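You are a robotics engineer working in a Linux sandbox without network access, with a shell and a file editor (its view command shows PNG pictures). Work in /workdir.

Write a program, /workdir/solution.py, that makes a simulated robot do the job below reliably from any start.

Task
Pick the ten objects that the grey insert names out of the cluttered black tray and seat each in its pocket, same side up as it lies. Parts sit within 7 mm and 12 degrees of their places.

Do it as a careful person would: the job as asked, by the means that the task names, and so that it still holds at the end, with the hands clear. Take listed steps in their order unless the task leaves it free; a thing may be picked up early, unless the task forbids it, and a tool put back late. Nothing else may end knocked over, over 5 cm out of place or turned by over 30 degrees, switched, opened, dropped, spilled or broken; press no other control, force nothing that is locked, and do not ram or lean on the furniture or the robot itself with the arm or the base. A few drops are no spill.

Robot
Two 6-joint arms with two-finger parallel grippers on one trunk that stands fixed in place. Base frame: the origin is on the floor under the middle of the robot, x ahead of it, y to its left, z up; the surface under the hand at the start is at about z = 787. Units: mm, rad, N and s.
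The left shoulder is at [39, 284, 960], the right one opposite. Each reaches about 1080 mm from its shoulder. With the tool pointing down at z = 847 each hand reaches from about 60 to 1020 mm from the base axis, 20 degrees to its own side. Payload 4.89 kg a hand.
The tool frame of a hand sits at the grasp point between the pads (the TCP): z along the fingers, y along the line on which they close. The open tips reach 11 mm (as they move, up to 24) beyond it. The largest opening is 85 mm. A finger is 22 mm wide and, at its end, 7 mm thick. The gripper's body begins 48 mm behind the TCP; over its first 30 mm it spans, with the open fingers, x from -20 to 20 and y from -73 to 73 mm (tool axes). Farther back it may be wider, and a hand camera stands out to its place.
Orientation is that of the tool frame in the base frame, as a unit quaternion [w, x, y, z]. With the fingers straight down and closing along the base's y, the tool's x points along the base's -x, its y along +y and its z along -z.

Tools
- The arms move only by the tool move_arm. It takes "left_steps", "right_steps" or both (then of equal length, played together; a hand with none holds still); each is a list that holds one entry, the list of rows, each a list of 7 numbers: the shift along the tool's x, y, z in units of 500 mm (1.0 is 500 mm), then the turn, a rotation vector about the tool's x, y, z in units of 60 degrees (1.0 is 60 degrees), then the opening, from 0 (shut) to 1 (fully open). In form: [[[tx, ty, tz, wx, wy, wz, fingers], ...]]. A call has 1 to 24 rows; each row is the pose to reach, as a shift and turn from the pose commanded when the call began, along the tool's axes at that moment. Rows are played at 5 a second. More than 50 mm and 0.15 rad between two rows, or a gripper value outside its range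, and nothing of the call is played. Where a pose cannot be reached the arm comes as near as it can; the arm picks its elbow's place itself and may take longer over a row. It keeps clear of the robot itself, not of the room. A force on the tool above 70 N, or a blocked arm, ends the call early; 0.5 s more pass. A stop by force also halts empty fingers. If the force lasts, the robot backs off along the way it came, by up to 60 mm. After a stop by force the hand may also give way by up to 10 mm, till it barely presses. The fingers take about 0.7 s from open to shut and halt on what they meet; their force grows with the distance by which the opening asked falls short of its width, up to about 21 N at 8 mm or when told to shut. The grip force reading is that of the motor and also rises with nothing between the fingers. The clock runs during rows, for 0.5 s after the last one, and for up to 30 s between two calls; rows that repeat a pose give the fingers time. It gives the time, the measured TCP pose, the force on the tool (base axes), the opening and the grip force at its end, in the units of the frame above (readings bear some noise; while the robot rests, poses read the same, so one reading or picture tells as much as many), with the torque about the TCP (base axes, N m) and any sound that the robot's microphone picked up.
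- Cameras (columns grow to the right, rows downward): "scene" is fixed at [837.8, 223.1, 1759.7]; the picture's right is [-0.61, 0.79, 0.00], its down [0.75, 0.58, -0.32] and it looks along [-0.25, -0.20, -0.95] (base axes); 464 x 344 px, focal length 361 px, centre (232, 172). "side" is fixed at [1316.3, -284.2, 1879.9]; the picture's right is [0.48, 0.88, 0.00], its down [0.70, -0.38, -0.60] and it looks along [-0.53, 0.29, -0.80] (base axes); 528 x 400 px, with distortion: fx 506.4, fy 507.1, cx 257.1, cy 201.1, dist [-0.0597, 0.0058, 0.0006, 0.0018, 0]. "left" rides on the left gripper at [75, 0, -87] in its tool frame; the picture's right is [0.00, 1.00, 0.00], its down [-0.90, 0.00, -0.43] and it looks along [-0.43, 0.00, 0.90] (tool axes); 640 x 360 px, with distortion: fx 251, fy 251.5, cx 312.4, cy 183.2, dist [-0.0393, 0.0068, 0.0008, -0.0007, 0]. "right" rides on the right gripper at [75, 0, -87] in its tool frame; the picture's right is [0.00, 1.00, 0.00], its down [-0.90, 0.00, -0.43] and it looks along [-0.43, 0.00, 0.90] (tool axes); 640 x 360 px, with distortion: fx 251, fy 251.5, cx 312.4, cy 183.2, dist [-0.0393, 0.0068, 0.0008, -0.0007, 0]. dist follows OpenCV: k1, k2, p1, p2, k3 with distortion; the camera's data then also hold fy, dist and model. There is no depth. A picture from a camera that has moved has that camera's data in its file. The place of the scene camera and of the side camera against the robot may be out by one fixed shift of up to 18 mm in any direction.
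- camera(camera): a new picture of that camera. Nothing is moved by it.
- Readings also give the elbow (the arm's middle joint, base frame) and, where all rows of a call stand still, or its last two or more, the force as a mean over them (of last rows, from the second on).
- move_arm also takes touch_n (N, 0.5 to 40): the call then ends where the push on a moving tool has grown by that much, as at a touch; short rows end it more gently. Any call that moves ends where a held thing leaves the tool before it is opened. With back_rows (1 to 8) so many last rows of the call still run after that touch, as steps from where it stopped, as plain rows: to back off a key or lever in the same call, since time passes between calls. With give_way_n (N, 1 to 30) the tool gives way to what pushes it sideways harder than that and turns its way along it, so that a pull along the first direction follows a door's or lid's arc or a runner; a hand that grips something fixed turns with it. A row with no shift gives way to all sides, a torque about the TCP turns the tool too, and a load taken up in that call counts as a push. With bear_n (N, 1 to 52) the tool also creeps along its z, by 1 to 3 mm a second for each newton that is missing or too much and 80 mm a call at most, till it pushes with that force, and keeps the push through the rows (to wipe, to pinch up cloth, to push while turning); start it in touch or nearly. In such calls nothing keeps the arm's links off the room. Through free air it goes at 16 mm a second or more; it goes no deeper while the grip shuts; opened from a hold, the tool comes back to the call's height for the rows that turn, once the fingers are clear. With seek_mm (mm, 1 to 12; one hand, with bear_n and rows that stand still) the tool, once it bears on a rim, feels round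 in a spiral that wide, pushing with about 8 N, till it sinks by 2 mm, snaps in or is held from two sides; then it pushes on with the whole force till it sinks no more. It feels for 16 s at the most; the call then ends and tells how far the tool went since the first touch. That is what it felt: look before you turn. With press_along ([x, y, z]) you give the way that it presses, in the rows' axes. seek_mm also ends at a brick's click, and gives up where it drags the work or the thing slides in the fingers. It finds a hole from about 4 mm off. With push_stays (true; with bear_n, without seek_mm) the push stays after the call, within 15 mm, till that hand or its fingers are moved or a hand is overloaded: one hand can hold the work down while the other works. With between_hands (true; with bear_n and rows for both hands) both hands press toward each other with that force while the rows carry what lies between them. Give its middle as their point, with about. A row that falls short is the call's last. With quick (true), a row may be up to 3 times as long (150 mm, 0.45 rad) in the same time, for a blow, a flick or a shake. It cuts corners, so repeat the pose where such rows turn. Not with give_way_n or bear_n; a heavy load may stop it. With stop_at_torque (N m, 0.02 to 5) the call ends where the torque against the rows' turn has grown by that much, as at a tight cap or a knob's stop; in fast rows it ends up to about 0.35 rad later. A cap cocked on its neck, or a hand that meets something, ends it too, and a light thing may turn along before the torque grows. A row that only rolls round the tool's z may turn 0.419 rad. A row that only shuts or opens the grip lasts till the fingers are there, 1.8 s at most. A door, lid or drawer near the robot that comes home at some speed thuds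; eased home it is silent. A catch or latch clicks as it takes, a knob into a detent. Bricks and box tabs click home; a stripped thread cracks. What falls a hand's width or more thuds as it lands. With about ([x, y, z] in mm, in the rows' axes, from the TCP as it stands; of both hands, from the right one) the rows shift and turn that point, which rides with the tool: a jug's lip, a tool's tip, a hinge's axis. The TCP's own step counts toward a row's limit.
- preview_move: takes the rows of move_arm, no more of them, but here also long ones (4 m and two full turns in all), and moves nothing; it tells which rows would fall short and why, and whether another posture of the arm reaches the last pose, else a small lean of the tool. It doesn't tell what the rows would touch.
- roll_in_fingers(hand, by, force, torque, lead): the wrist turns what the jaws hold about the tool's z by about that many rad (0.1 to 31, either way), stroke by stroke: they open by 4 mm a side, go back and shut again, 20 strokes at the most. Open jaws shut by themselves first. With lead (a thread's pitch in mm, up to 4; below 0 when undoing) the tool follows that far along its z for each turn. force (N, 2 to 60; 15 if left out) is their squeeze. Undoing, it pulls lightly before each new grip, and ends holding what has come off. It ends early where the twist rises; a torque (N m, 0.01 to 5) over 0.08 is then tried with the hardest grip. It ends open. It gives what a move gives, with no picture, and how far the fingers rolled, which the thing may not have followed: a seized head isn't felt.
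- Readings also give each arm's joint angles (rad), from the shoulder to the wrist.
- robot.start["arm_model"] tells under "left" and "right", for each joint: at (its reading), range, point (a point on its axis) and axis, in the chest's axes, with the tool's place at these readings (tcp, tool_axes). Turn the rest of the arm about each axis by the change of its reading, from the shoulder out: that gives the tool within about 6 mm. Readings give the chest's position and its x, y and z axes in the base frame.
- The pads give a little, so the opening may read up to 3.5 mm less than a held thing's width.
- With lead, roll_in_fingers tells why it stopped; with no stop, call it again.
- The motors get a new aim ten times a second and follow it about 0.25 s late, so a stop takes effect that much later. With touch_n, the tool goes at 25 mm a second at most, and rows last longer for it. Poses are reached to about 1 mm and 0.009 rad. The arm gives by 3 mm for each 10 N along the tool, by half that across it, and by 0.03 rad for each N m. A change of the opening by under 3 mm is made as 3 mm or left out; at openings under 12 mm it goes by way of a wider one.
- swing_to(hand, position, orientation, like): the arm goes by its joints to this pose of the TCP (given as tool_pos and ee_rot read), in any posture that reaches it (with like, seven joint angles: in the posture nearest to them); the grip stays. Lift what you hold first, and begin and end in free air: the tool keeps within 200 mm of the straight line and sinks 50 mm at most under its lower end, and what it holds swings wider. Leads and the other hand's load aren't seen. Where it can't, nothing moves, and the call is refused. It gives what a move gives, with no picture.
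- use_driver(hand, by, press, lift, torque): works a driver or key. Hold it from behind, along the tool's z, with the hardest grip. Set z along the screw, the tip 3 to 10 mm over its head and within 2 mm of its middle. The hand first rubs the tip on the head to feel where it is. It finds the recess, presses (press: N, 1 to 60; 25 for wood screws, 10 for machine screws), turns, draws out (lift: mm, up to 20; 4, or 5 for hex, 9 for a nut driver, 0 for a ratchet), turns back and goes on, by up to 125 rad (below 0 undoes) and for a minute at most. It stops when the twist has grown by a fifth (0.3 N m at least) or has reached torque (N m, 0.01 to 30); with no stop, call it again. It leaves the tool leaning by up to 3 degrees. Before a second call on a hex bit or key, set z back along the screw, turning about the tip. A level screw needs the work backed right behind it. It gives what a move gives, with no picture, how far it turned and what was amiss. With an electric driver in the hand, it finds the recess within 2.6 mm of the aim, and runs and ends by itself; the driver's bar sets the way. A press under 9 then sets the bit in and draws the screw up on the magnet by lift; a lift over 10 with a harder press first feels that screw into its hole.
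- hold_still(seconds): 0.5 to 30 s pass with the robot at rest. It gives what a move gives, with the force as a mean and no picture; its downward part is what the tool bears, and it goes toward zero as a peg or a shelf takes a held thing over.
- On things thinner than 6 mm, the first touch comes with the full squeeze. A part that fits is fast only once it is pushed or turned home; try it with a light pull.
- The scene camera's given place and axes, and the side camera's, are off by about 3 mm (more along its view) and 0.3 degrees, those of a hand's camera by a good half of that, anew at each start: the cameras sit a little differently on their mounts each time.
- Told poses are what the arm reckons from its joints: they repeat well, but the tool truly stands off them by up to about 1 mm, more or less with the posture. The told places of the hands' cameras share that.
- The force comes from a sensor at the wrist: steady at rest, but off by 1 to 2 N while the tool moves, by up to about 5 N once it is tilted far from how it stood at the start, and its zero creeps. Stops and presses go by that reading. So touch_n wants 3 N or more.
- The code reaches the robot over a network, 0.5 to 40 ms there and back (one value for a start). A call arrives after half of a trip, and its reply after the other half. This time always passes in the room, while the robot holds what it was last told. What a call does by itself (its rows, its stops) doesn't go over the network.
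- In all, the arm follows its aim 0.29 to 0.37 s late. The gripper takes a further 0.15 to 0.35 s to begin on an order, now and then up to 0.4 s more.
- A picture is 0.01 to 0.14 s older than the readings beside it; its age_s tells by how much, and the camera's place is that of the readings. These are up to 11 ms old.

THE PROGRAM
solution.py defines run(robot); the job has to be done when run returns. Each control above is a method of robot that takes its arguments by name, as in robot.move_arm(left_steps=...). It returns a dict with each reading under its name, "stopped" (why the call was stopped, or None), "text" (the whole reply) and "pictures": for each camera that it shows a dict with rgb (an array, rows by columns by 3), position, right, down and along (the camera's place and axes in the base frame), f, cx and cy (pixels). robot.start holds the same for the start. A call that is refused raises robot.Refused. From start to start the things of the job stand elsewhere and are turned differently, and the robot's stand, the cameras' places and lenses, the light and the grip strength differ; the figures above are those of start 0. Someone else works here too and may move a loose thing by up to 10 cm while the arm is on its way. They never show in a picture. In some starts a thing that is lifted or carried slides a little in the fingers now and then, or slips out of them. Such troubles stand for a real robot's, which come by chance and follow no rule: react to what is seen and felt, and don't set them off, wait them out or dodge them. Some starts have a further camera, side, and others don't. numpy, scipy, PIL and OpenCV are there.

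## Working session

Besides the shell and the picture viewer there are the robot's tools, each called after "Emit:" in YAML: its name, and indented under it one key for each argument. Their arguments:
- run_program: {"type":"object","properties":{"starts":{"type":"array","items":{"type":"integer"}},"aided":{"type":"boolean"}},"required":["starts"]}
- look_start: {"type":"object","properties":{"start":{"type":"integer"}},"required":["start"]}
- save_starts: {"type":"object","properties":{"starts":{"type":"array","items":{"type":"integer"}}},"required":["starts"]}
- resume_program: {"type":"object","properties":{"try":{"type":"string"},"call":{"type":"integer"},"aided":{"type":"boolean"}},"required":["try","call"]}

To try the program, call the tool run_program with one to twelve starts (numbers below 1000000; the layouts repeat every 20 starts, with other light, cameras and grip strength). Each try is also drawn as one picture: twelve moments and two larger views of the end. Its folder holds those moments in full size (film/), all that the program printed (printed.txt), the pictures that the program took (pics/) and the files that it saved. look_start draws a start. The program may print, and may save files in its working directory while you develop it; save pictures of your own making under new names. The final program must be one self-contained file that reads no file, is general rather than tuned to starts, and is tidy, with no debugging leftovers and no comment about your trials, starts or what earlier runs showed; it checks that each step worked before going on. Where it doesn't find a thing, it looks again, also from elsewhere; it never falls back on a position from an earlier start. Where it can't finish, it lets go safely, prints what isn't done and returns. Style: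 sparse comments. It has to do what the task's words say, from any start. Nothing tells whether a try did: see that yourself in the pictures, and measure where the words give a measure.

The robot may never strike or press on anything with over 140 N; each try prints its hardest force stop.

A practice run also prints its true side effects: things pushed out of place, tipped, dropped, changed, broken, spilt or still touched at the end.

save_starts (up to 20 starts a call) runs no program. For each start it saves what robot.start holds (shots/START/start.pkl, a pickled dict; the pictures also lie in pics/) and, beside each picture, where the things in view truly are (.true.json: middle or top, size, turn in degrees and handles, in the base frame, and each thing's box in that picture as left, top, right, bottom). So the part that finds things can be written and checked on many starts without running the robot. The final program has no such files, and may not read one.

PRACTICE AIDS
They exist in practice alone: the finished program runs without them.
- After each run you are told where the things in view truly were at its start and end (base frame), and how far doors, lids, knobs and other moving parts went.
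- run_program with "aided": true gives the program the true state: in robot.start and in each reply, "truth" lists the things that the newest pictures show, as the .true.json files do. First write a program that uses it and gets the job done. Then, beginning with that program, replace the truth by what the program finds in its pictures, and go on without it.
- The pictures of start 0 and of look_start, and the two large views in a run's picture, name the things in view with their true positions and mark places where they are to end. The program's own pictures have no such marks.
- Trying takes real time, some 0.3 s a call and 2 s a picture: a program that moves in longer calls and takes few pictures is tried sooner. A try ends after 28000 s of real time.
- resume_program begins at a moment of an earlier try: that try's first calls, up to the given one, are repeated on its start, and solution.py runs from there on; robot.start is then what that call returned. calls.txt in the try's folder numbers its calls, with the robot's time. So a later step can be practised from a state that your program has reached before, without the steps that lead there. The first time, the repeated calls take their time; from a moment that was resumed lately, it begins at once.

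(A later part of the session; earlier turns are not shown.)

```bash
cd /workdir && ls . src dev runs && wc -l src/*.py && cat src/a_geom.py src/b_models.py
```

```text
.:
build.py
dev
pics
runs
shots
solution.py
src
src_bak14
src_bak16
start0
view

dev:
b1.pkl
b2.pkl
base0.py
bench.py
bench_make.py
c1.py
cal1_a.pkl
cal1_c.pkl
cal_a.pkl
cal_b.pkl
cal_c.pkl
dropfits0.pkl
dropfits1.pkl
drops.py
e1.py
e2.py
e3.py
e4.py
e5.py
e6.py
ed.py
f1.py
f1.txt
f2.py
f2.txt
f3.py
f4.py
fitm.py
g1.py
hooks.py
lg.sh
lib.py
mont.py
mounts.pkl
o1
o1.txt
o2
o2.txt
p1.py
s1.py
s2.py
s3.py
t1.py
t2.py
t3.py
t4.py
t4b.py
t5.py
t6.py
t7.py
t8.py
truth.py
u1.py
u2.py
u3.py
u4.py
v0.py
w1.py
w2.py
x1.py
x2.py
x3.py
x4.py

runs:
002_start3
003_start3
004_start3
005_start3
006_start3
007_start1
008_start9
009_start9
010_start9
011_start9
012_start9
013_start9
014_start22
014_start24
014_start25
015_start100
015_start101
015_start102
015_start103
015_start104
015_start105
015_start108
015_start110
016_start120
016_start121
016_start123
016_start124
016_start129
016_start130
016_start131
016_start139

src:
a_geom.py
b_models.py
c_vision.py
d_arm.py
e_plan.py
f_job.py
  304 src/a_geom.py
  147 src/b_models.py
  324 src/c_vision.py
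  167 src/d_arm.py
  290 src/e_plan.py
  505 src/f_job.py
 1737 total
"""Kitting: take the ten named parts out of the tray and seat each in its pocket of the insert.

Lengths are in mm. A pose is a 4 x 4 matrix in the base frame unless it is said otherwise.
"""
from collections import namedtuple
from contextlib import suppress
from functools import cached_property, lru_cache, partial
from itertools import product

import cv2
import numpy as np
from scipy import ndimage
from scipy.spatial import ConvexHull
from scipy.spatial.transform import Rotation

X, Y, Z = np.eye(3)
DOWN = np.diag([-1.0, 1.0, -1.0])


# ---------------------------------------------------------------- geometry

def unit(v):
    v = np.asarray(v, float)
    return v / (np.linalg.norm(v, axis=-1, keepdims=True) + 1e-12)


def spin(vector):
    return Rotation.from_rotvec(vector).as_matrix()


def turn(axis, degrees):
    return spin(unit(axis) * np.radians(degrees))


def rotvec(rotation):
    return Rotation.from_matrix(rotation[:3, :3]).as_rotvec()


def angle(a, b):
    return np.degrees(np.arccos(np.clip(unit(a) @ unit(b), -1, 1)))


def swing(a, b):
    """The least rotation that takes direction a to b."""
    axis = np.cross(a, b)
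    if np.linalg.norm(axis) < 1e-6:
        axis = np.cross(a, X if abs(a[0]) < 0.9 else Y)
    return turn(axis, angle(a, b))


def pose(position=(0, 0, 0), rotation=np.eye(3)):
    matrix = np.eye(4)
    matrix[:3, :3], matrix[:3, 3] = rotation, position
    return matrix


def inverse(frame):
    return pose(-frame[:3, 3] @ frame[:3, :3], frame[:3, :3].T)


def apply(frame, points):
    return np.asarray(points) @ frame[:3, :3].T + frame[:3, 3]


def shifted(frame, by):
    return pose(frame[:3, 3] + by, frame[:3, :3])


def ramp(value, low, high):
    return np.clip((value - low) / (high - low), 0, 1)


def plane_grid(xs, ys, z):
    return np.stack(np.broadcast_arrays(xs[:, None], ys[None, :], float(z)), -1)


def thinned(points, spacing):
    return points[np.unique(points // spacing, axis=0, return_index=True)[1]]


def sample(image, pixels, mode=cv2.INTER_LINEAR, outside=0):
    pixels = np.clip(pixels, -50, 5000).astype(np.float32)
    if pixels.ndim == 2:
        return sample(image, pixels[None], mode, outside)[0]
    return cv2.remap(image, pixels, None, mode, borderValue=outside)


def fill_hull(image, pixels, value=1):
    corners = np.round(np.clip(pixels, -2000, 2000) * 16).astype(np.int32)
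    cv2.fillConvexPoly(image, cv2.convexHull(corners), value, shift=4)


def rectangle(length, width):
    return np.array([(-1, -1), (1, -1), (1, 1), (-1, 1)]) * (length / 2, width / 2)


def polygon(radius, sides, phase=0.0):
    at = np.radians(phase + np.arange(sides) * 360 / sides)
    return radius * np.c_[np.cos(at), np.sin(at)]


def rounded(length, width, radius):
    arc = polygon(radius, 24, 7.5) / np.cos(np.radians(7.5))
    return arc + np.sign(arc) * (length / 2 - radius, width / 2 - radius)


def plus(span, arm):
    quarter = np.array([(span, -arm), (span, arm), (arm, arm)]) / 2
    return np.vstack([quarter @ turn(Z, 90 * k)[:2, :2].T for k in range(4)])


def symmetric(half):
    return np.vstack([half, np.array(half)[::-1] * (1, -1)])


# Convex solids, each given by its corner points.

def prism(outline, low, high, axis=2):
    return np.vstack([np.insert(np.array(outline, float), axis, end, axis=1) for end in (low, high)])


def box(x0, x1, y0, y1, z0, z1):
    return prism([(x0, y0), (x1, y0), (x1, y1), (x0, y1)], z0, z1)


def lathe(*profile, sides=24):
    return np.vstack([np.insert(polygon(radius, sides), 2, z, axis=1) for radius, z in profile])


def ball(centre, radii):
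    latitudes = np.radians(np.linspace(-80, 80, 9))
    return lathe(*zip(np.cos(latitudes), np.sin(latitudes)), sides=16) * radii + centre


def rod(start, end, radius, end_radius):
    along = np.subtract(end, start)
    points = lathe((radius, 0), (end_radius, np.linalg.norm(along)), sides=16)
    return points @ swing(Z, unit(along)).T + start


def pebble(centre, size, radius, roll=0.0):
    """A box with rounded edges, rolled about x."""
    signs = box(-1, 1, -1, 1, -1, 1)[:, None]
    bulge = unit(box(0, 1, 0, 1, 0, 1)[1:])
    points = signs * (np.divide(size, 2) - radius + radius * bulge)
    return points.reshape(-1, 3) @ turn(X, roll).T + centre


def both_sides(*solids):
    return [solid * (1, side, 1) for solid in solids for side in (1, -1)]


# Points along edges: direction, the normals of the two faces, the length stood for, the colour.
Edges = namedtuple("Edges", "point along face_a face_b length colour")


def edge_samples(segments, spacing):
    rows = []
    for start, end, face_a, face_b, colour in segments:
        length = np.linalg.norm(end - start)
        count = max(1, round(length / spacing))
        for share in (np.arange(count) + 0.5) / count:
            point = start + share * (end - start)
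            rows.append((point, unit(end - start), face_a, face_b, length / count, colour))
    return Edges(*map(np.array, zip(*rows)))


def subset(table, keep):
    return type(table)(*(column[keep] for column in table))


class Outline:
    """Flat loops with the material to the left of their direction, and walls of some depth below."""

    def __init__(self, loops, colour, spacing, depth=0.0):
        loops = [np.insert(np.array(loop, float), 2, 0, axis=1) for loop in loops]
        self.depth = depth
        self.edges = edge_samples([(a, b, Z, unit(np.cross(b - a, Z)), colour) for loop in loops
                                   for a, b in zip(loop, np.roll(loop, -1, 0))], spacing)

    def contour(self, view, frame):
        edges = self.edges
        sight = apply(inverse(frame), view.eye) - edges.point
        wall_pixels = view.focal[0] * self.depth * (sight * edges.face_b).sum(1) / (sight * sight).sum(1)
        edges = subset(edges, (wall_pixels <= 0) | (wall_pixels > 4))
        return edges, edges.face_b, np.ones(len(edges.point), bool)


class Shape:
    """A union of coloured convex solids."""
    CELL, MARGIN = 2.0, 24.0

    def __init__(self, **solids):
        self.solids = [(colour, points) for colour, group in solids.items() for points in group]
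        self.colours = list(solids)
        self.corners = np.vstack([points for _, points in self.solids])
        self.low, self.high = self.corners.min(0), self.corners.max(0)
        self.middle = (self.low + self.high) / 2
        self.radius = np.linalg.norm(self.corners - self.middle, axis=1).max()
        self.grain = max(self.radius / 9, 4)

    @cached_property
    def planes(self):
        return [np.unique(ConvexHull(points).equations.round(4), axis=0) for _, points in self.solids]

    def depths(self, points):
        points = points.astype(np.float32)
        return np.array([(points @ planes[:, :3].T.astype(np.float32) + planes[:, 3].astype(np.float32)).max(1)
                         for planes in self.planes])

    @cached_property
    def edges(self):
        tables = []
        for index, (colour, points) in enumerate(self.solids):
            hull = ConvexHull(points)
            normals = hull.equations[:, :3]
            segments = [(*points[np.delete(hull.simplices[a], k)], normals[a], normals[b], colour)
                        for (a, k), b in np.ndenumerate(hull.neighbors)
                        if a < b and normals[a] @ normals[b] < 0.99999]
            table = edge_samples(segments, 2.5)
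            buried = (np.delete(self.depths(table.point), index, 0) < 0.3).any(0)
            tables.append(subset(table, ~buried))
        return Edges(*map(np.concatenate, zip(*tables)))

    @cached_property
    def field(self):
        xs, ys, zs = (np.arange(low - self.MARGIN, high + self.MARGIN, self.CELL)
                      for low, high in zip(self.low, self.high))
        layers = [self.depths(plane_grid(xs, ys, z).reshape(-1, 3)).min(0) for z in zs]
        return np.stack(layers, -1).reshape(len(xs), len(ys), len(zs))

    def distance(self, points):
        cells = (points - self.low + self.MARGIN) / self.CELL
        return ndimage.map_coordinates(self.field, cells.T, order=1, cval=self.MARGIN)

    @cached_property
    def inner(self):
        return np.argwhere(self.field < 0) * self.CELL + self.low - self.MARGIN

    @cached_property
    def skin(self):
        """Points on the surface, a few mm apart."""
        near = np.argwhere((self.field > -1.7) & (self.field < 0.5)) * self.CELL + self.low - self.MARGIN
        return thinned(np.vstack([self.edges.point, near]), 5)

    @cached_property
    def coat(self):
        """Points on the coloured surfaces, close enough to fill a coarse silhouette."""
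        near = np.argwhere(np.abs(self.field + 0.2) < 1.2) * self.CELL + self.low - self.MARGIN
        coloured = self.depths(near)[[colour != "clear" for colour, _ in self.solids]].min(0) < 1
        return thinned(near[coloured], 0.8 * self.grain)

    @cached_property
    def rests(self):
        """The directions, in its own axes, that can point up while it lies still; the steadiest first."""
        planes = ConvexHull(self.corners - self.inner.mean(0)).equations
        ups, heights = -planes[:, :3], -planes[:, 3]
        feet = -ups * heights[:, None]
        stable = (feet @ planes[:, :3].T + planes[:, 3]).max(1) < 0.05
        return ups[stable][np.argsort(heights[stable])]

    def hides(self, points, eye):
        """Whether the shape stands between each of its points and the eye."""
        rays = unit(eye - points)
        hidden = np.zeros(len(points), bool)
        for planes in self.planes:
            slope = rays @ planes[:, :3].T + 1e-9
            reach = -(points @ planes[:, :3].T + planes[:, 3] + 0.2) / slope
            enter = np.where(slope < 0, reach, 0).max(1)
            leave = np.where(slope > 0, reach, np.inf).min(1)
            hidden |= leave > np.maximum(enter, 0)
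        return hidden

    def draw(self, project, size, colour=None):
        mask = np.zeros(size, np.uint8)
        for own, points in self.solids:
            if own == colour or (colour is None and own != "clear"):
                fill_hull(mask, project(points))
        return mask

    def contour(self, view, frame):
        """The edges that show in the view, the way out from each, and which of them are outline."""
        edges, eye = self.edges, apply(inverse(frame), view.eye)
        seen_a, seen_b = (((eye - edges.point) * face).sum(1) > 0 for face in (edges.face_a, edges.face_b))
        sharp = (edges.face_a * edges.face_b).sum(1) < 0.6
        chosen = np.flatnonzero(((seen_a != seen_b) | (seen_a & sharp)) & (edges.colour != "clear"))
        edges, rim, sharp = subset(edges, chosen), (seen_a != seen_b)[chosen], sharp[chosen]
        a_is_lower = (edges.face_a - edges.face_b) @ frame[2, :3] < 0
        side = np.where(a_is_lower[:, None], edges.face_a - edges.face_b, edges.face_b - edges.face_a)
        side[rim] = (edges.face_a + edges.face_b)[rim]
        out = unit(np.cross(edges.along, eye - edges.point))
        out *= np.sign((out * side).sum(1))[:, None]

        def project(points):
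            return view.project(apply(frame, points))

        pixels = project(edges.point)
        beside = pixels + 1.8 * unit(project(edges.point + out) - pixels)
        for colour in self.colours:
            covered = sample(self.draw(project, view.size, colour), beside, cv2.INTER_NEAREST) > 0
            rim &= ~(covered & (edges.colour == colour))
        keep = rim | sharp
        keep[keep] = ~self.hides(edges.point[keep], eye)
        return subset(edges, keep), out[keep], rim[keep]


# ---------------------------------------------------------------- the kit

CARD, CARD_SIZE = np.array([-2.5, -1.5, 35.1]), np.array([112.0, 94.0, 0.0])
BLISTER = CARD + (7, 5, 0)

# The parts as they sit in their pockets. What is "clear" takes up room but is not looked for.
SHAPES = {
    "spool": Shape(purple=[lathe((16, 0), (16, 6)), lathe((9, 5), (9, 31)), lathe((16, 30), (16, 36))]),
    "cross": Shape(white=[box(-16, 16, -6, 6, 0, 30), box(-6, 6, -16, 16, 0, 30)]),
    "hex": Shape(green=[prism(polygon(18, 6, 30), 0, 34)]),
    "tape": Shape(red=[lathe((17.5, 0), (21, 1.5), (22.5, 5), (22.5, 17), (21.6, 20.5), (19, 23), (15.5, 24))]),
    "statuette": Shape(brown=[
        box(-28.5, 28.5, -34.5, 34.5, 0, 13.5), lathe((19.5, 13), (13.5, 52)) + 6.5 * X,
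        ball((6.5, 0, 49.5), (14, 19.5, 6.5)), ball((5.5, 0, 72), (15.5, 15.5, 15.5)),
        *both_sides(rod((7.5, 19, 52), (2.5, 21, 34), 5.5, 5.5), rod((2.5, 21, 36), (-20, 11, 36), 5, 5),
                    pebble((-12, 11, 22), (30, 10, 20), 3))]),
    "step block": Shape(orange=[
        box(-49, 10, -16.5, 16.5, 0, 16.5), box(-23, 10, -4, 16.5, 0, 31.5),
        prism([(-7.5, 0), (-4, 55.5), (1, 67), (10, 67), (10, 0)], -4, 16.5, axis=1),
        prism([(-40, 0), (-27, 35.5), (-13, 40), (49, 40), (49, 0)], -16.5, -3, axis=1),
        prism([(-31.3, 0), (3, 75), (49, 75), (49, 0)], -16.5, -3, axis=1)]),
    "figure": Shape(yellow=[
        ball((-1, 0, 21), (42.5, 31.5, 21)), ball((27.5, 0, 19.5), (14, 32, 14.5)),
        ball((55, 0, 21.5), (16.5, 16, 16)), rod((34, 0, 21.5), (50, 0, 21.5), 13, 13),
        *both_sides(rod((-2, 10.5, 19), (-57, 25.5, 16), 19, 15.5), pebble((-64, 29, 18), (14.5, 23.5, 33), 4),
                    rod((25, 15.5, 19.5), (11.5, 45, 20.5), 13.5, 10), pebble((7.5, 53, 20.5), (15.5, 13, 8.5), 3),
                    rod((7, 49, 24), (-5.5, 49, 20.5), 2.8, 2.8))]),
    "connector": Shape(crimson=[
        rod((-60, 1.5, 13), (45, -0.5, 12.5), 13.2, 13.2), rod((-43, 2.5, 19), (-59, 9, 44.5), 9.5, 9.5),
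        pebble((-15.5, -6.5, 23.5), (31.5, 17, 16.5), 3), pebble((52.5, -5, 24.5), (31.5, 26, 46), 6),
        pebble((37.5, 8, 6), (31, 14, 12), 2), pebble((-59.5, 1.5, 12), (13, 27, 24), 4)]),
    "stamp": Shape(
        white=[*both_sides(prism([(-34.5, 0), (-34.5, 36), (-1, 35.5), (31, 31), (31, 2.5), (-1, 0)], 24.5, 30, 1)),
               box(-34.5, -25.5, -26, 26, 32, 36), box(-34.5, -25.5, -26, 26, 0, 4)],
        plum=[prism([(-14, 1), (-14, 34.5), (35, 33), (35, 0)], -23.5, 23.5, axis=1)],
        clear=[box(35, 43, -22.5, 22.5, 2, 31), box(-23, -14, -19, 19, 4, 30)]),
    "hook pack": Shape(blue=[prism(rounded(*CARD_SIZE[:2], 9), 0.4, 0.9) + CARD],
                       clear=[prism(rectangle(55, 47), -CARD[2], -0.6) + BLISTER]),
}

# Turns about z, in degrees, that leave a part as it was.
SYMMETRY = {"spool": 15, "tape": 15, "hex": 60, "cross": 90}
ROUND = ("spool", "tape")
PACK = "hook pack"

# Where the pads close, along which axis, on what width, how far the tips pass that point, and how poor a grip it is.
Grip = namedtuple("Grip", "centre axis width depth cost")
GRIPS = {
    "spool": [Grip((0, 0, 30), Y, 32, 12, 0), Grip((0, 0, 32), Y, 32, 6, 0.5)],
    "cross": [Grip((0, 0, 25), Y, 32, 9, 0), Grip((0, 0, 25), unit(X + Y), 31, 6, 1)],
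    "hex": [Grip((0, 0, 26), X, 31, 9, 0), Grip((0, 0, 26), Y, 36, 5, 0.8)],
    "tape": [Grip((0, 0, 15), Y, 44.5, 6, 0), Grip((6, 0, 15), Y, 44.5, 6, 0.4),
             Grip((0, 0, 17.5), Y, 44.5, 5, 0.7)],
    "statuette": [Grip((5, 0, 46), Y, 52, 8, 0), Grip((6.5, 0, 48), X, 28, 6, 1.5)]
    + [Grip((5.5, 0, 72), turn(Z, heading) @ Y, 31, 9, 2) for heading in range(0, 180, 30)],
    "step block": [Grip((3, 0, 58), Y, 33, 11, 0), Grip((27, -9.7, 64), Y, 13.7, 10, 1),
                   Grip((24, -9.7, 68), X, 49, 8, 3), Grip((3, 8, 52), X, 14.5, 5, 3)],
    "figure": [Grip((-10, 0, 21), Y, 66, 6, 0), Grip((55, 0, 22), Y, 32, 7, 4)],
    "connector": [Grip((11, 0, 15), Y, 27, 7, 0), Grip((-12, -6.5, 29), Y, 18, 3.5, 1),
                  Grip((50, -5, 40), Y, 26, 9, 1), Grip((11, 0, 12.7), Z, 27, 6, 1)],
    "stamp": [Grip((7, 0, 28), Y, 60, 11, 0), Grip((7, 0, 29), Y, 60, 6, 0.5)],
    "hook pack": [Grip(CARD + (-55, 3, 0), Z, 0.8, 22, 0)],
}

FIGURE_POCKET = symmetric([
    (74, 2.8), (68.5, 13), (57.4, 18.8), (51.5, 18.6), (46.2, 16.7), (42.5, 18.2), (25.8, 49.3), (19.5, 53.7),
    (17.5, 59.7), (14.3, 62.2), (0.5, 62.4), (-9, 53.2), (-10.5, 47.2), (-4.3, 40), (-4.5, 37.5), (-7.5, 35.5),
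    (-13.4, 35.4), (-43.5, 41.8), (-49.8, 44.3), (-56, 43), (-68, 44.3), (-72.2, 42), (-74.3, 39), (-73.7, 18.2),
    (-66.3, 13), (-62.2, 7.4), (-52, 3.7), (-50, 0.5)])

# Each pocket's middle on the insert, its outline and the colour of its floor.
Pocket = namedtuple("Pocket", "centre outline colour")
POCKETS = {
    "spool": Pocket((150, 92), polygon(18.5, 24), "purple"),
    "cross": Pocket((150, 10), plus(36.6, 16.6), "white"),
    "hex": Pocket((80, -8), polygon(20.4, 6, 30), "green"),
    "tape": Pocket((5, -8), polygon(26.2, 32), "red"),
    "statuette": Pocket((150, -98), rectangle(63.6, 75.6), "brown"),
    "step block": Pocket((-130, 40), rectangle(104.6, 39.6), "orange"),
    "figure": Pocket((-112, -72), FIGURE_POCKET, "yellow"),
    "connector": Pocket((-112, 112), rectangle(142.6, 42.6), "crimson"),
    "stamp": Pocket((32, -98), rectangle(93.6, 66.6), "white"),
    "hook pack": Pocket((40, 90), rectangle(77.6, 65.6), "blue"),
}

TABLE_Z, BOARD_Z, FLOOR_Z, POCKET_Z, INSERT_Z, RIM_Z, CLUTTER_Z = 787.0, 800.0, 803.0, 806.0, 819.0, 862.0, 890.0
INSERT_EDGE = rectangle(400, 300)
TRAY_FLOOR, TRAY_SLOPE, TRAY_TAPER = np.array([215.0, 178.0]), 0.5, 1.4e-4
TRAY_EDGE = np.array([(x, y * (1 + TRAY_TAPER * x)) for x, y in rounded(501, 418.7, 33)])
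INSERT = Outline([INSERT_EDGE] + [pocket.outline[::-1] + pocket.centre for pocket in POCKETS.values()],
                 "grey", 4, INSERT_Z - POCKET_Z)
POCKET_FLOORS = [Shape(**{pocket.colour: [prism(pocket.outline + pocket.centre, POCKET_Z - INSERT_Z, -10)]})
                 for pocket in POCKETS.values()]
TRAY = Outline([TRAY_EDGE], "black", 8)


# ---------------------------------------------------------------- the gripper, in its tool frame

WIDEST = 85.0
CAMERA_MOUNT = pose((75, 0, -87), turn(Y, -25.5) @ turn(Z, 90))

# The open fingers' outline as their own camera sees it, drawn on a plane through them.
FINGER_PLANE = pose((6, 0, 0), np.array([Z, Y, -X]).T)
FINGERS = Outline([symmetric([
    (-70, 9), (-39.5, 36.5), (-39.3, 34.2), (-10.5, 34.2), (-3.6, 36.4), (12.1, 43.1), (14.4, 44.9), (14.3, 52.7),
    (5.4, 52.7), (5.4, 55), (0.6, 56.9), (-22.8, 56.9), (-25.2, 60.1), (-27.8, 61.2), (-30.4, 61.3), (-32.8, 68.2),
    (-30.3, 71.5), (-29.7, 75.2), (-31.2, 78.7), (-33.6, 80.6), (-36.8, 81), (-70, 77)])], "black", 1.5)


def tip_length(opening):
    """How far the finger tips reach beyond the TCP."""
    return np.sqrt(57.15 ** 2 - (opening / 2 - 4.9) ** 2) - 32.3


@lru_cache(maxsize=None)
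def finger_solids(opening):
    gap, tip = opening / 2, tip_length(opening)
    knuckle = (0, np.interp(gap, (0, 17, 42), (54, 58, 61)), np.interp(gap, (0, 17, 42), (-62, -74, -90)))
    joint = prism(polygon(8, 8), -14, 14, axis=0)
    return [box(-20, 20, -40, 40, -100, -62)] + both_sides(
        box(-11, 11, gap, gap + 7, tip - 38, tip), box(-8, 8, gap + 7, gap + 13, tip - 38, tip - 8),
        prism([(gap, tip - 38), (gap + 15, tip - 38), (gap + 31, tip - 48), (20, -88), (6, -80)], -17, 17, axis=0),
        np.vstack([joint + (0, gap + 24, tip - 48), joint + knuckle]))


WRIST_SOLIDS = [box(37, 100, -15, 15, -125, -80), box(-54, -28, -20, 20, -120, -80),
                lathe((38, -90), (42, -240), sides=12)]


def wire_points(solids, spacing):
    """Points along the edges of solids and across their faces."""
    points = []
    for corners in solids:
        for triangle in corners[ConvexHull(corners).simplices]:
            for a, b in zip(triangle, np.roll(triangle, 1, 0)):
                points.append(np.linspace(a, b, 2 + int(np.linalg.norm(a - b) / spacing)))
    return np.unique(np.vstack(points).round(1), axis=0)


WRIST_POINTS = wire_points(WRIST_SOLIDS, 16)


@lru_cache(maxsize=None)
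def finger_points(opening):
    return wire_points(finger_solids(opening), 9)
```

```bash
cd /workdir && cat src/c_vision.py
```

```text
# ---------------------------------------------------------------- seeing

# Hue, its spread, and the least saturation.
HUES = {"purple": (264, 12, 0.3), "green": (135, 22, 0.3), "yellow": (54, 13, 0.22), "blue": (229, 9, 0.35),
        "orange": (10, 6, 0.5), "red": (2, 8, 0.4), "crimson": (356, 6, 0.45), "brown": (13, 9, 0.3),
        "plum": (305, 42, 0.1)}


class View:
    """One picture and the pose of its camera."""

    def __init__(self, picture, camera=None):
        self.rgb = picture["rgb"].astype(np.float32)
        self.size = self.rgb.shape[:2]
        self.camera = self.told_pose(picture) if camera is None else camera
        self.focal = np.array([picture["f"], picture.get("fy", picture["f"])])
        self.centre = np.array([picture["cx"], picture["cy"]])
        self.distortion = picture.get("dist", np.zeros(5))
        self.blocked = np.zeros(self.size, np.uint8)
        self.maps = {}

    @staticmethod
    def told_pose(picture):
        axes = np.array([picture["right"], picture["down"], picture["along"]]).T
        return pose(picture["position"], Rotation.from_matrix(axes).as_matrix())

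    @property
    def eye(self):
        return self.camera[:3, 3]

    def distort(self, x, y):
        k1, k2, p1, p2, k3 = self.distortion
        r2 = np.minimum(x * x + y * y, 4)
        gain = 1 + r2 * (k1 + r2 * (k2 + r2 * k3))
        return np.stack([x * gain + 2 * p1 * x * y + p2 * (r2 + 2 * x * x),
                         y * gain + 2 * p2 * x * y + p1 * (r2 + 2 * y * y)], -1)

    def project(self, points):
        local = (points - self.eye) @ self.camera[:3, :3]
        depth = np.maximum(local[..., 2], 0.1 * np.linalg.norm(local, axis=-1))
        return self.distort(local[..., 0] / depth, local[..., 1] / depth) * self.focal + self.centre

    def cast(self, pixel, z):
        """The point at that height which the pixel shows."""
        told = ray = (pixel - self.centre) / self.focal
        for _ in range(5):
            ray = ray + told - self.distort(*ray)
        ray = self.camera[:3, :3] @ (*ray, 1)
        return self.eye + ray * (z - self.eye[2]) / min(ray[2], -0.1)

    def block(self, solids, margin):
        mask = np.zeros(self.size, np.uint8)
        for points in solids:
            fill_hull(mask, self.project(points))
        self.blocked |= grow(mask, margin)

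    def silhouette(self, shape, frame, colour=None):
        return shape.draw(lambda points: self.project(apply(frame, points)), self.size, colour)

    def covered(self, things):
        key = tuple((shape, frame.tobytes()) for shape, frame in things)
        if key not in self.maps:
            mask = np.zeros(self.size, np.uint8)
            for shape, frame in things:
                mask |= self.silhouette(shape, frame)
            self.maps[key] = grow(mask, 1)
        return self.maps[key] | self.blocked

    @cached_property
    def smooth(self):
        return cv2.GaussianBlur(self.rgb, (0, 0), 0.7)

    @cached_property
    def tones(self):
        """The picture with its shadows opened up."""
        return 255 * (self.smooth / 255 + 0.02) ** 0.55

    @cached_property
    def hsv(self):
        rgb = self.smooth
        high, low = rgb.max(2), rgb.min(2)
        greys = rgb[(high > 50) & (high < 240) & (high - low < 0.25 * high)]
        cast = np.median(greys / greys.mean(1, keepdims=True), 0) if len(greys) > 2000 else np.ones(3)
        cast = 1 + (cast - 1) * ramp(high, 255, 240)[..., None]
        return cv2.split(cv2.cvtColor((rgb / cast).astype(np.float32), cv2.COLOR_RGB2HSV))

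    def colour(self, name):
        """How much each pixel is of that colour, from 0 to 1."""
        if name not in self.maps:
            hue, saturation, value = self.hsv
            if name in HUES:
                middle, spread, least = HUES[name]
                least = np.maximum(least * (1 - 0.55 * ramp(value, 170, 235)), 0.1)
                share = (ramp(np.abs((hue - middle + 180) % 360 - 180), 1.7 * spread, spread)
                         * ramp(saturation, 0.6 * least, least)
                         * ramp(saturation * value * (1.6 if name == "plum" else 1), 5, 11))
                if name == "brown":
                    share *= 1 - ramp(saturation, 0.72, 0.82) * ramp(value, 90, 130)
            elif name == "black":
                share = ramp(value, 130, 70)
            elif name == "pale":
                level = np.minimum(self.smooth.mean(2), 255).astype(np.uint8)
                around = np.maximum(cv2.medianBlur(level, 81), ndimage.grey_opening(level, 41))
                share = self.colour("grey") * ramp(level - 1.0 * around, 0.12 * (262.0 - around), 0.4 * (262.0 - around))
            else:
                dim, bright = {"grey": (50, 100), "white": (25, 70), "clear": (256, 257)}[name]
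                share = ramp(saturation, 0.3, 0.18) * ramp(value, dim, bright)
            self.maps[name] = share.astype(np.float32)
        return self.maps[name]


def grow(mask, pixels):
    return cv2.dilate(mask, cv2.getStructuringElement(cv2.MORPH_ELLIPSE, (2 * pixels + 1,) * 2))


Matches = namedtuple("Matches", "point normal target weight length")


def match_edges(view, contour, frame, reach, covered, ground):
    """For each edge point in sight, the likeliest picture edge within reach pixels across it."""
    edges, out, rim = contour
    pixels = view.project(apply(frame, edges.point))
    free = sample(covered, pixels, cv2.INTER_NEAREST, outside=1) == 0 if len(pixels) else np.zeros(0, bool)
    free &= apply(frame, edges.point)[:, 2] > ground
    if not free.any():
        return None
    edges, out, rim, pixels = subset(edges, free), out[free], rim[free], pixels[free]
    tangent = view.project(apply(frame, edges.point + edges.along)) - pixels
    normal = unit(tangent[:, ::-1] * (1, -1))
    normal *= np.sign(((view.project(apply(frame, edges.point + out)) - pixels) * normal).sum(1))[:, None]
    steps = np.arange(-reach - 2, reach + 2.1, 0.5)
    lines = pixels[:, None] + steps[None, :, None] * normal[:, None]
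    profile = sample(view.tones, lines)
    own = np.zeros(lines.shape[:2], np.float32)
    for colour in set(edges.colour):
        own[edges.colour == colour] = sample(view.colour(colour), lines[edges.colour == colour])

    change = profile[:, 4:-2] - profile[:, 2:-4]
    strength = np.linalg.norm(change, axis=2)
    before, here, after = strength[:, :-2], strength[:, 1:-1], strength[:, 2:]
    hued = np.isin(edges.colour, list(HUES))
    beyond = np.where(rim[:, None], 1 - 0.75 * own[:, 8:], own[:, 8:])
    score = own[:, :-8] * np.where(hued[:, None], beyond, 1) * ramp(here, 2, 6) * here / (here + 10)
    score *= (here >= before) & (here > after)
    score *= (edges.colour != "black")[:, None] | (change[:, 1:-1].sum(2) > 0)
    hidden = sample(covered, lines, cv2.INTER_NEAREST, outside=1)
    score *= (hidden[:, :-8] == 0) & (hidden[:, 8:] == 0)
    best = (score * np.exp(-(steps[4:-4] / reach) ** 2)).argmax(1)
    before, here, after, score = (column[np.arange(len(best)), best] for column in (before, here, after, score))
    offset = steps[4:-4][best] + np.clip(0.25 * (after - before) / (2 * here - before - after + 1e-6), -0.3, 0.3)
    unlit = np.maximum(edges.face_a @ frame[2, :3], edges.face_b @ frame[2, :3]) < 0.4
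    length = np.linalg.norm(tangent, axis=1) * edges.length * np.select([~hued & unlit, hued & ~rim], [0.3, 0.5], 1)
    return Matches(edges.point, normal, pixels + offset[:, None] * normal, ramp(score, 0.05, 0.5), length)


def agreement(view, matches, frame):
    """How well each model edge is borne out by a picture edge that runs along it."""
    error = ((matches.target - view.project(apply(frame, matches.point))) * matches.normal).sum(1)
    across, along = (
        np.linalg.norm(sample(view.tones, matches.target + way) - sample(view.tones, matches.target - way), axis=1)
        for way in (matches.normal, matches.normal[:, ::-1] * (1, -1)))
    return ramp(matches.weight, 0, 0.5) * ramp(np.abs(error), 2.5, 1.5) * ramp(along / (across + 1), 0.6, 0.3)


# How far a pose may stray from its guess: mm along and degrees about the axes of a pivot.
STANDING, LOOSE = (30, 30, 0.05, 0.03, 0.03, 30), (30, 30, 8, 10, 10, 30)
Fit = namedtuple("Fit", "frame support")


def align(model, views, guess, pivot, slack, reach=8, others=(), ground=0.0):
    """Move a model from the guess until its edges above the ground lie on the pictures' edges."""
    covers = [view.covered(others) for view in views]
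    stiffness = 1 / np.r_[slack[:3], np.radians(slack[3:])] ** 2
    state, frame = np.zeros(6), guess
    for width in [w for w in (24, 14, 8, 4, 2) if w <= reach]:
        contours = [model.contour(view, frame) for view in views]
        for _ in range(2):
            found = [(view, match_edges(view, contour, frame, width, cover, ground))
                     for view, contour, cover in zip(views, contours, covers)]
            found = [(view, matches) for view, matches in found if matches]
            for scale in (0.7 * width, 0.4 * width, 0.25 * width + 0.2):
                hessian, pull = np.diag(stiffness), -stiffness * state
                for view, matches in found:
                    points = apply(frame, matches.point)
                    pixels = view.project(points)
                    error = ((matches.target - pixels) * matches.normal).sum(1)
                    slope = np.stack([((view.project(points + axis) - pixels) * matches.normal).sum(1)
                                      for axis in pivot[:3, :3].T], 1)
                    rows = np.c_[slope, np.cross(apply(inverse(pivot), points) - state[:3], slope)]
                    weight = matches.weight * matches.length / 4 / (1 + (error / scale) ** 2) ** 2
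                    hessian = hessian + rows.T @ (rows * weight[:, None])
                    pull = pull + rows.T @ (weight * error)
                state = state + np.linalg.solve(hessian, pull)
                frame = pivot @ pose(state[:3], spin(state[3:])) @ inverse(pivot) @ guess
    agreeing = sum(agreement(view, matches, frame) @ matches.length for view, matches in found)
    return Fit(frame, agreeing / max(sum(matches.length.sum() for _, matches in found), 1))


def fit_shape(shape, views, guess, slack=STANDING, reach=8, others=(), pivot=None, ground=0.0):
    """Align a shape; its support also counts how much of it is in sight and has the right colours."""
    pivot = pose(apply(guess, shape.middle)) if pivot is None else pivot
    fit = align(shape, views, guess, pivot, slack, reach, others, ground)
    colours = [colour for colour in shape.colours if colour != "clear"]
    coloured, area, in_sight = np.zeros(len(colours)), np.ones(len(colours)), 0.0
    for view in views:
        covered = view.covered(others)
        masks = [view.silhouette(shape, fit.frame, colour) for colour in colours]
        for index, colour in enumerate(colours):
            inside = (masks[index] > 0) & (sum(masks) == 1) & (covered == 0)
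            coloured[index] += view.colour(colour)[inside].sum()
            area[index] += inside.sum()
        hidden = sample(covered, view.project(apply(fit.frame, shape.skin)), cv2.INTER_NEAREST, outside=1)
        in_sight = max(in_sight, 1 - hidden.mean())
    return fit._replace(support=fit.support * ramp((coloured / area).min(), 0.3, 0.75) * ramp(in_sight, 0.15, 0.35))


UNTOLD = 0.42
REDS = {"orange", "red", "crimson", "brown"}


def evidence(view, shape, things, marks):
    """How much each pixel speaks for the shape. Things may hide it; they and flat marks may share its colour."""
    shares = [UNTOLD * view.covered(things)]
    for colour in shape.colours:
        share = view.colour("pale") / len(shape.colours) ** 0.6 if colour == "white" else view.colour(colour)
        alike = REDS if colour in REDS else REDS | {"purple"} if colour == "plum" else {colour}
        rivals = [thing for thing in things + marks * (colour != "white") if alike & set(thing[0].colours)]
        shares.append(np.where(view.covered(rivals), np.minimum(share, UNTOLD + 0.1), share))
    return np.max(shares, 0).astype(np.float32)


def blobs(views, evidences, shape, space, free):
    """Where in a grid of points the views agree on a lump of the shape's colour and size, likeliest first."""
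    rows = space.reshape(len(space), -1, 3)
    votes = np.mean([sample(share, view.project(rows), outside=UNTOLD) for view, share in zip(views, evidences)], 0)
    hull = np.maximum(votes.reshape(free.shape) ** 3 - UNTOLD ** 3, 0) * free
    size = shape.radius / (space[1, 0, 0, 0] - space[0, 0, 0, 0])
    lumps = ndimage.gaussian_filter(hull, 0.3 * size, mode="constant")
    lumps -= 0.8 * ndimage.uniform_filter(lumps, (round(3 * size), round(3 * size), 1))
    peaks = (lumps == ndimage.maximum_filter(lumps, round(1.5 * size))) & (lumps > 0.01)
    return space[peaks][np.argsort(-lumps[peaks])]


def propose(views, evidences, shape, point, attitudes):
    """Poses near a point, best first, by how well their coarse silhouettes fill the evidence."""
    half, play = 10, 6
    side = 2 * half + 1
    shifts = np.array(list(product(range(-3, 4), range(-3, 4), range(-4, 5))))
    cells = np.arange(-half - play, half + play + 1)
    coat = (shape.coat - shape.middle).T.astype(np.float32)
    heights = attitudes[:, 2] @ coat
    # Of a white thing only the lit top stands out.
    shaded = heights < heights.max(1, keepdims=True) - (12 if shape.colours == ["white"] else np.inf)
    scores = 0
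    for view, share in zip(views, evidences):
        axes = swing(Z, view.eye - point)
        blur = 0.35 * shape.grain * view.focal[0] / np.linalg.norm(view.eye - point)
        pixels = view.project(point + shape.grain * plane_grid(cells, cells, 0) @ axes.T)
        patch = sample(cv2.GaussianBlur(share, (0, 0), blur), pixels, outside=UNTOLD) - 0.48
        windows = np.lib.stride_tricks.sliding_window_view(patch, (side, side))
        across = (axes[:, :2].T @ attitudes / shape.grain).astype(np.float32)
        spots = np.rint(across @ coat + half).astype(np.int16)
        stencils = np.zeros((len(attitudes), side * side), np.float32)
        np.put_along_axis(stencils, (spots[:, 0] * side + spots[:, 1]) * ~shaded, 1, 1)
        stencils[:, 0] = 0
        row, column = np.rint(shifts @ axes[:, :2] + play).astype(int).T
        scores = scores + stencils @ windows[row, column].reshape(len(shifts), -1).T
    for index in np.argsort(-scores.max(1))[:300]:
        attitude = attitudes[index]
        yield pose(point + shape.grain * shifts[scores[index].argmax()] - attitude @ shape.middle, attitude)


MAP_CELL = 6.0
MAP_X, MAP_Y = np.arange(50, 1450, MAP_CELL), np.arange(-950, 950, MAP_CELL)


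def mosaic(views, layers, z):
    """The mean of the views' layers on a level plane; 0 where none sees it."""
    total = count = 0
    for view in views:
        pixels = view.project(plane_grid(MAP_X, MAP_Y, z))
        free = (sample(view.blocked, pixels, cv2.INTER_NEAREST, outside=1) == 0)[..., None]
        total = total + np.stack([sample(layer, pixels) for layer in layers(view)], -1) * free
        count = count + free
    return (total / np.maximum(count, 1)).astype(np.float32)


def search_plane(chart, patches, z, headings):
    """The pose at which a flat pattern of (outline, layer weights) best matches a mosaic."""
    half, results = 62, []
    for heading in headings:
        pattern = np.zeros((2 * half + 1, 2 * half + 1, chart.shape[2]), np.float32)
        for outline, weights in patches:
            cells = outline @ turn(Z, heading)[:2, :2].T / MAP_CELL + half
            cv2.fillPoly(pattern, [np.round(cells[:, ::-1] * 16).astype(np.int32)], weights, shift=4)
        _, score, _, (column, row) = cv2.minMaxLoc(cv2.matchTemplate(chart, pattern, cv2.TM_CCORR))
        results.append((score, pose((MAP_X[row + half], MAP_Y[column + half], z), turn(Z, heading))))
    return max(results, key=lambda result: result[0])[1]


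def find_insert(views):
    def layers(view):
        reds = np.max([view.colour(colour) for colour in ("orange", "crimson", "brown")], 0)
        return view.colour("grey") - 0.5, view.colour("yellow"), reds, view.colour("blue")

    weights = {"yellow": (0, 4, 0, 0), "blue": (0, 0, 0, 4), "white": (1, 0, 0, 0), "green": (0,) * 4,
               "purple": (0,) * 4}
    patches = [(rectangle(430, 330), (-2, 0, 0, 0)), (INSERT_EDGE, (1, -1, -1, -1))]
    patches += [(pocket.outline + pocket.centre, weights.get(pocket.colour, (0, 0, 4, 0)))
                for pocket in POCKETS.values()]
    guess = search_plane(mosaic(views, layers, INSERT_Z), patches, INSERT_Z, range(0, 360, 5))
    return align(INSERT, views, guess, guess, STANDING)


def find_tray(views):
    def layers(view):
        return [np.log(np.clip(view.hsv[2], 12, 70) / 35)]

    patches = [(rounded(535, 460, 54), (1,)), (TRAY_EDGE, (-1,)), (rectangle(430, 355), (0.1,))]
    guess = search_plane(mosaic(views, layers, RIM_Z), patches, RIM_Z, range(-90, 90, 3))
    fits = [align(TRAY, views, guess @ pose(rotation=turn(Z, heading)), guess, STANDING) for heading in (0, 180)]
    return max(fits, key=lambda fit: fit.support)
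```

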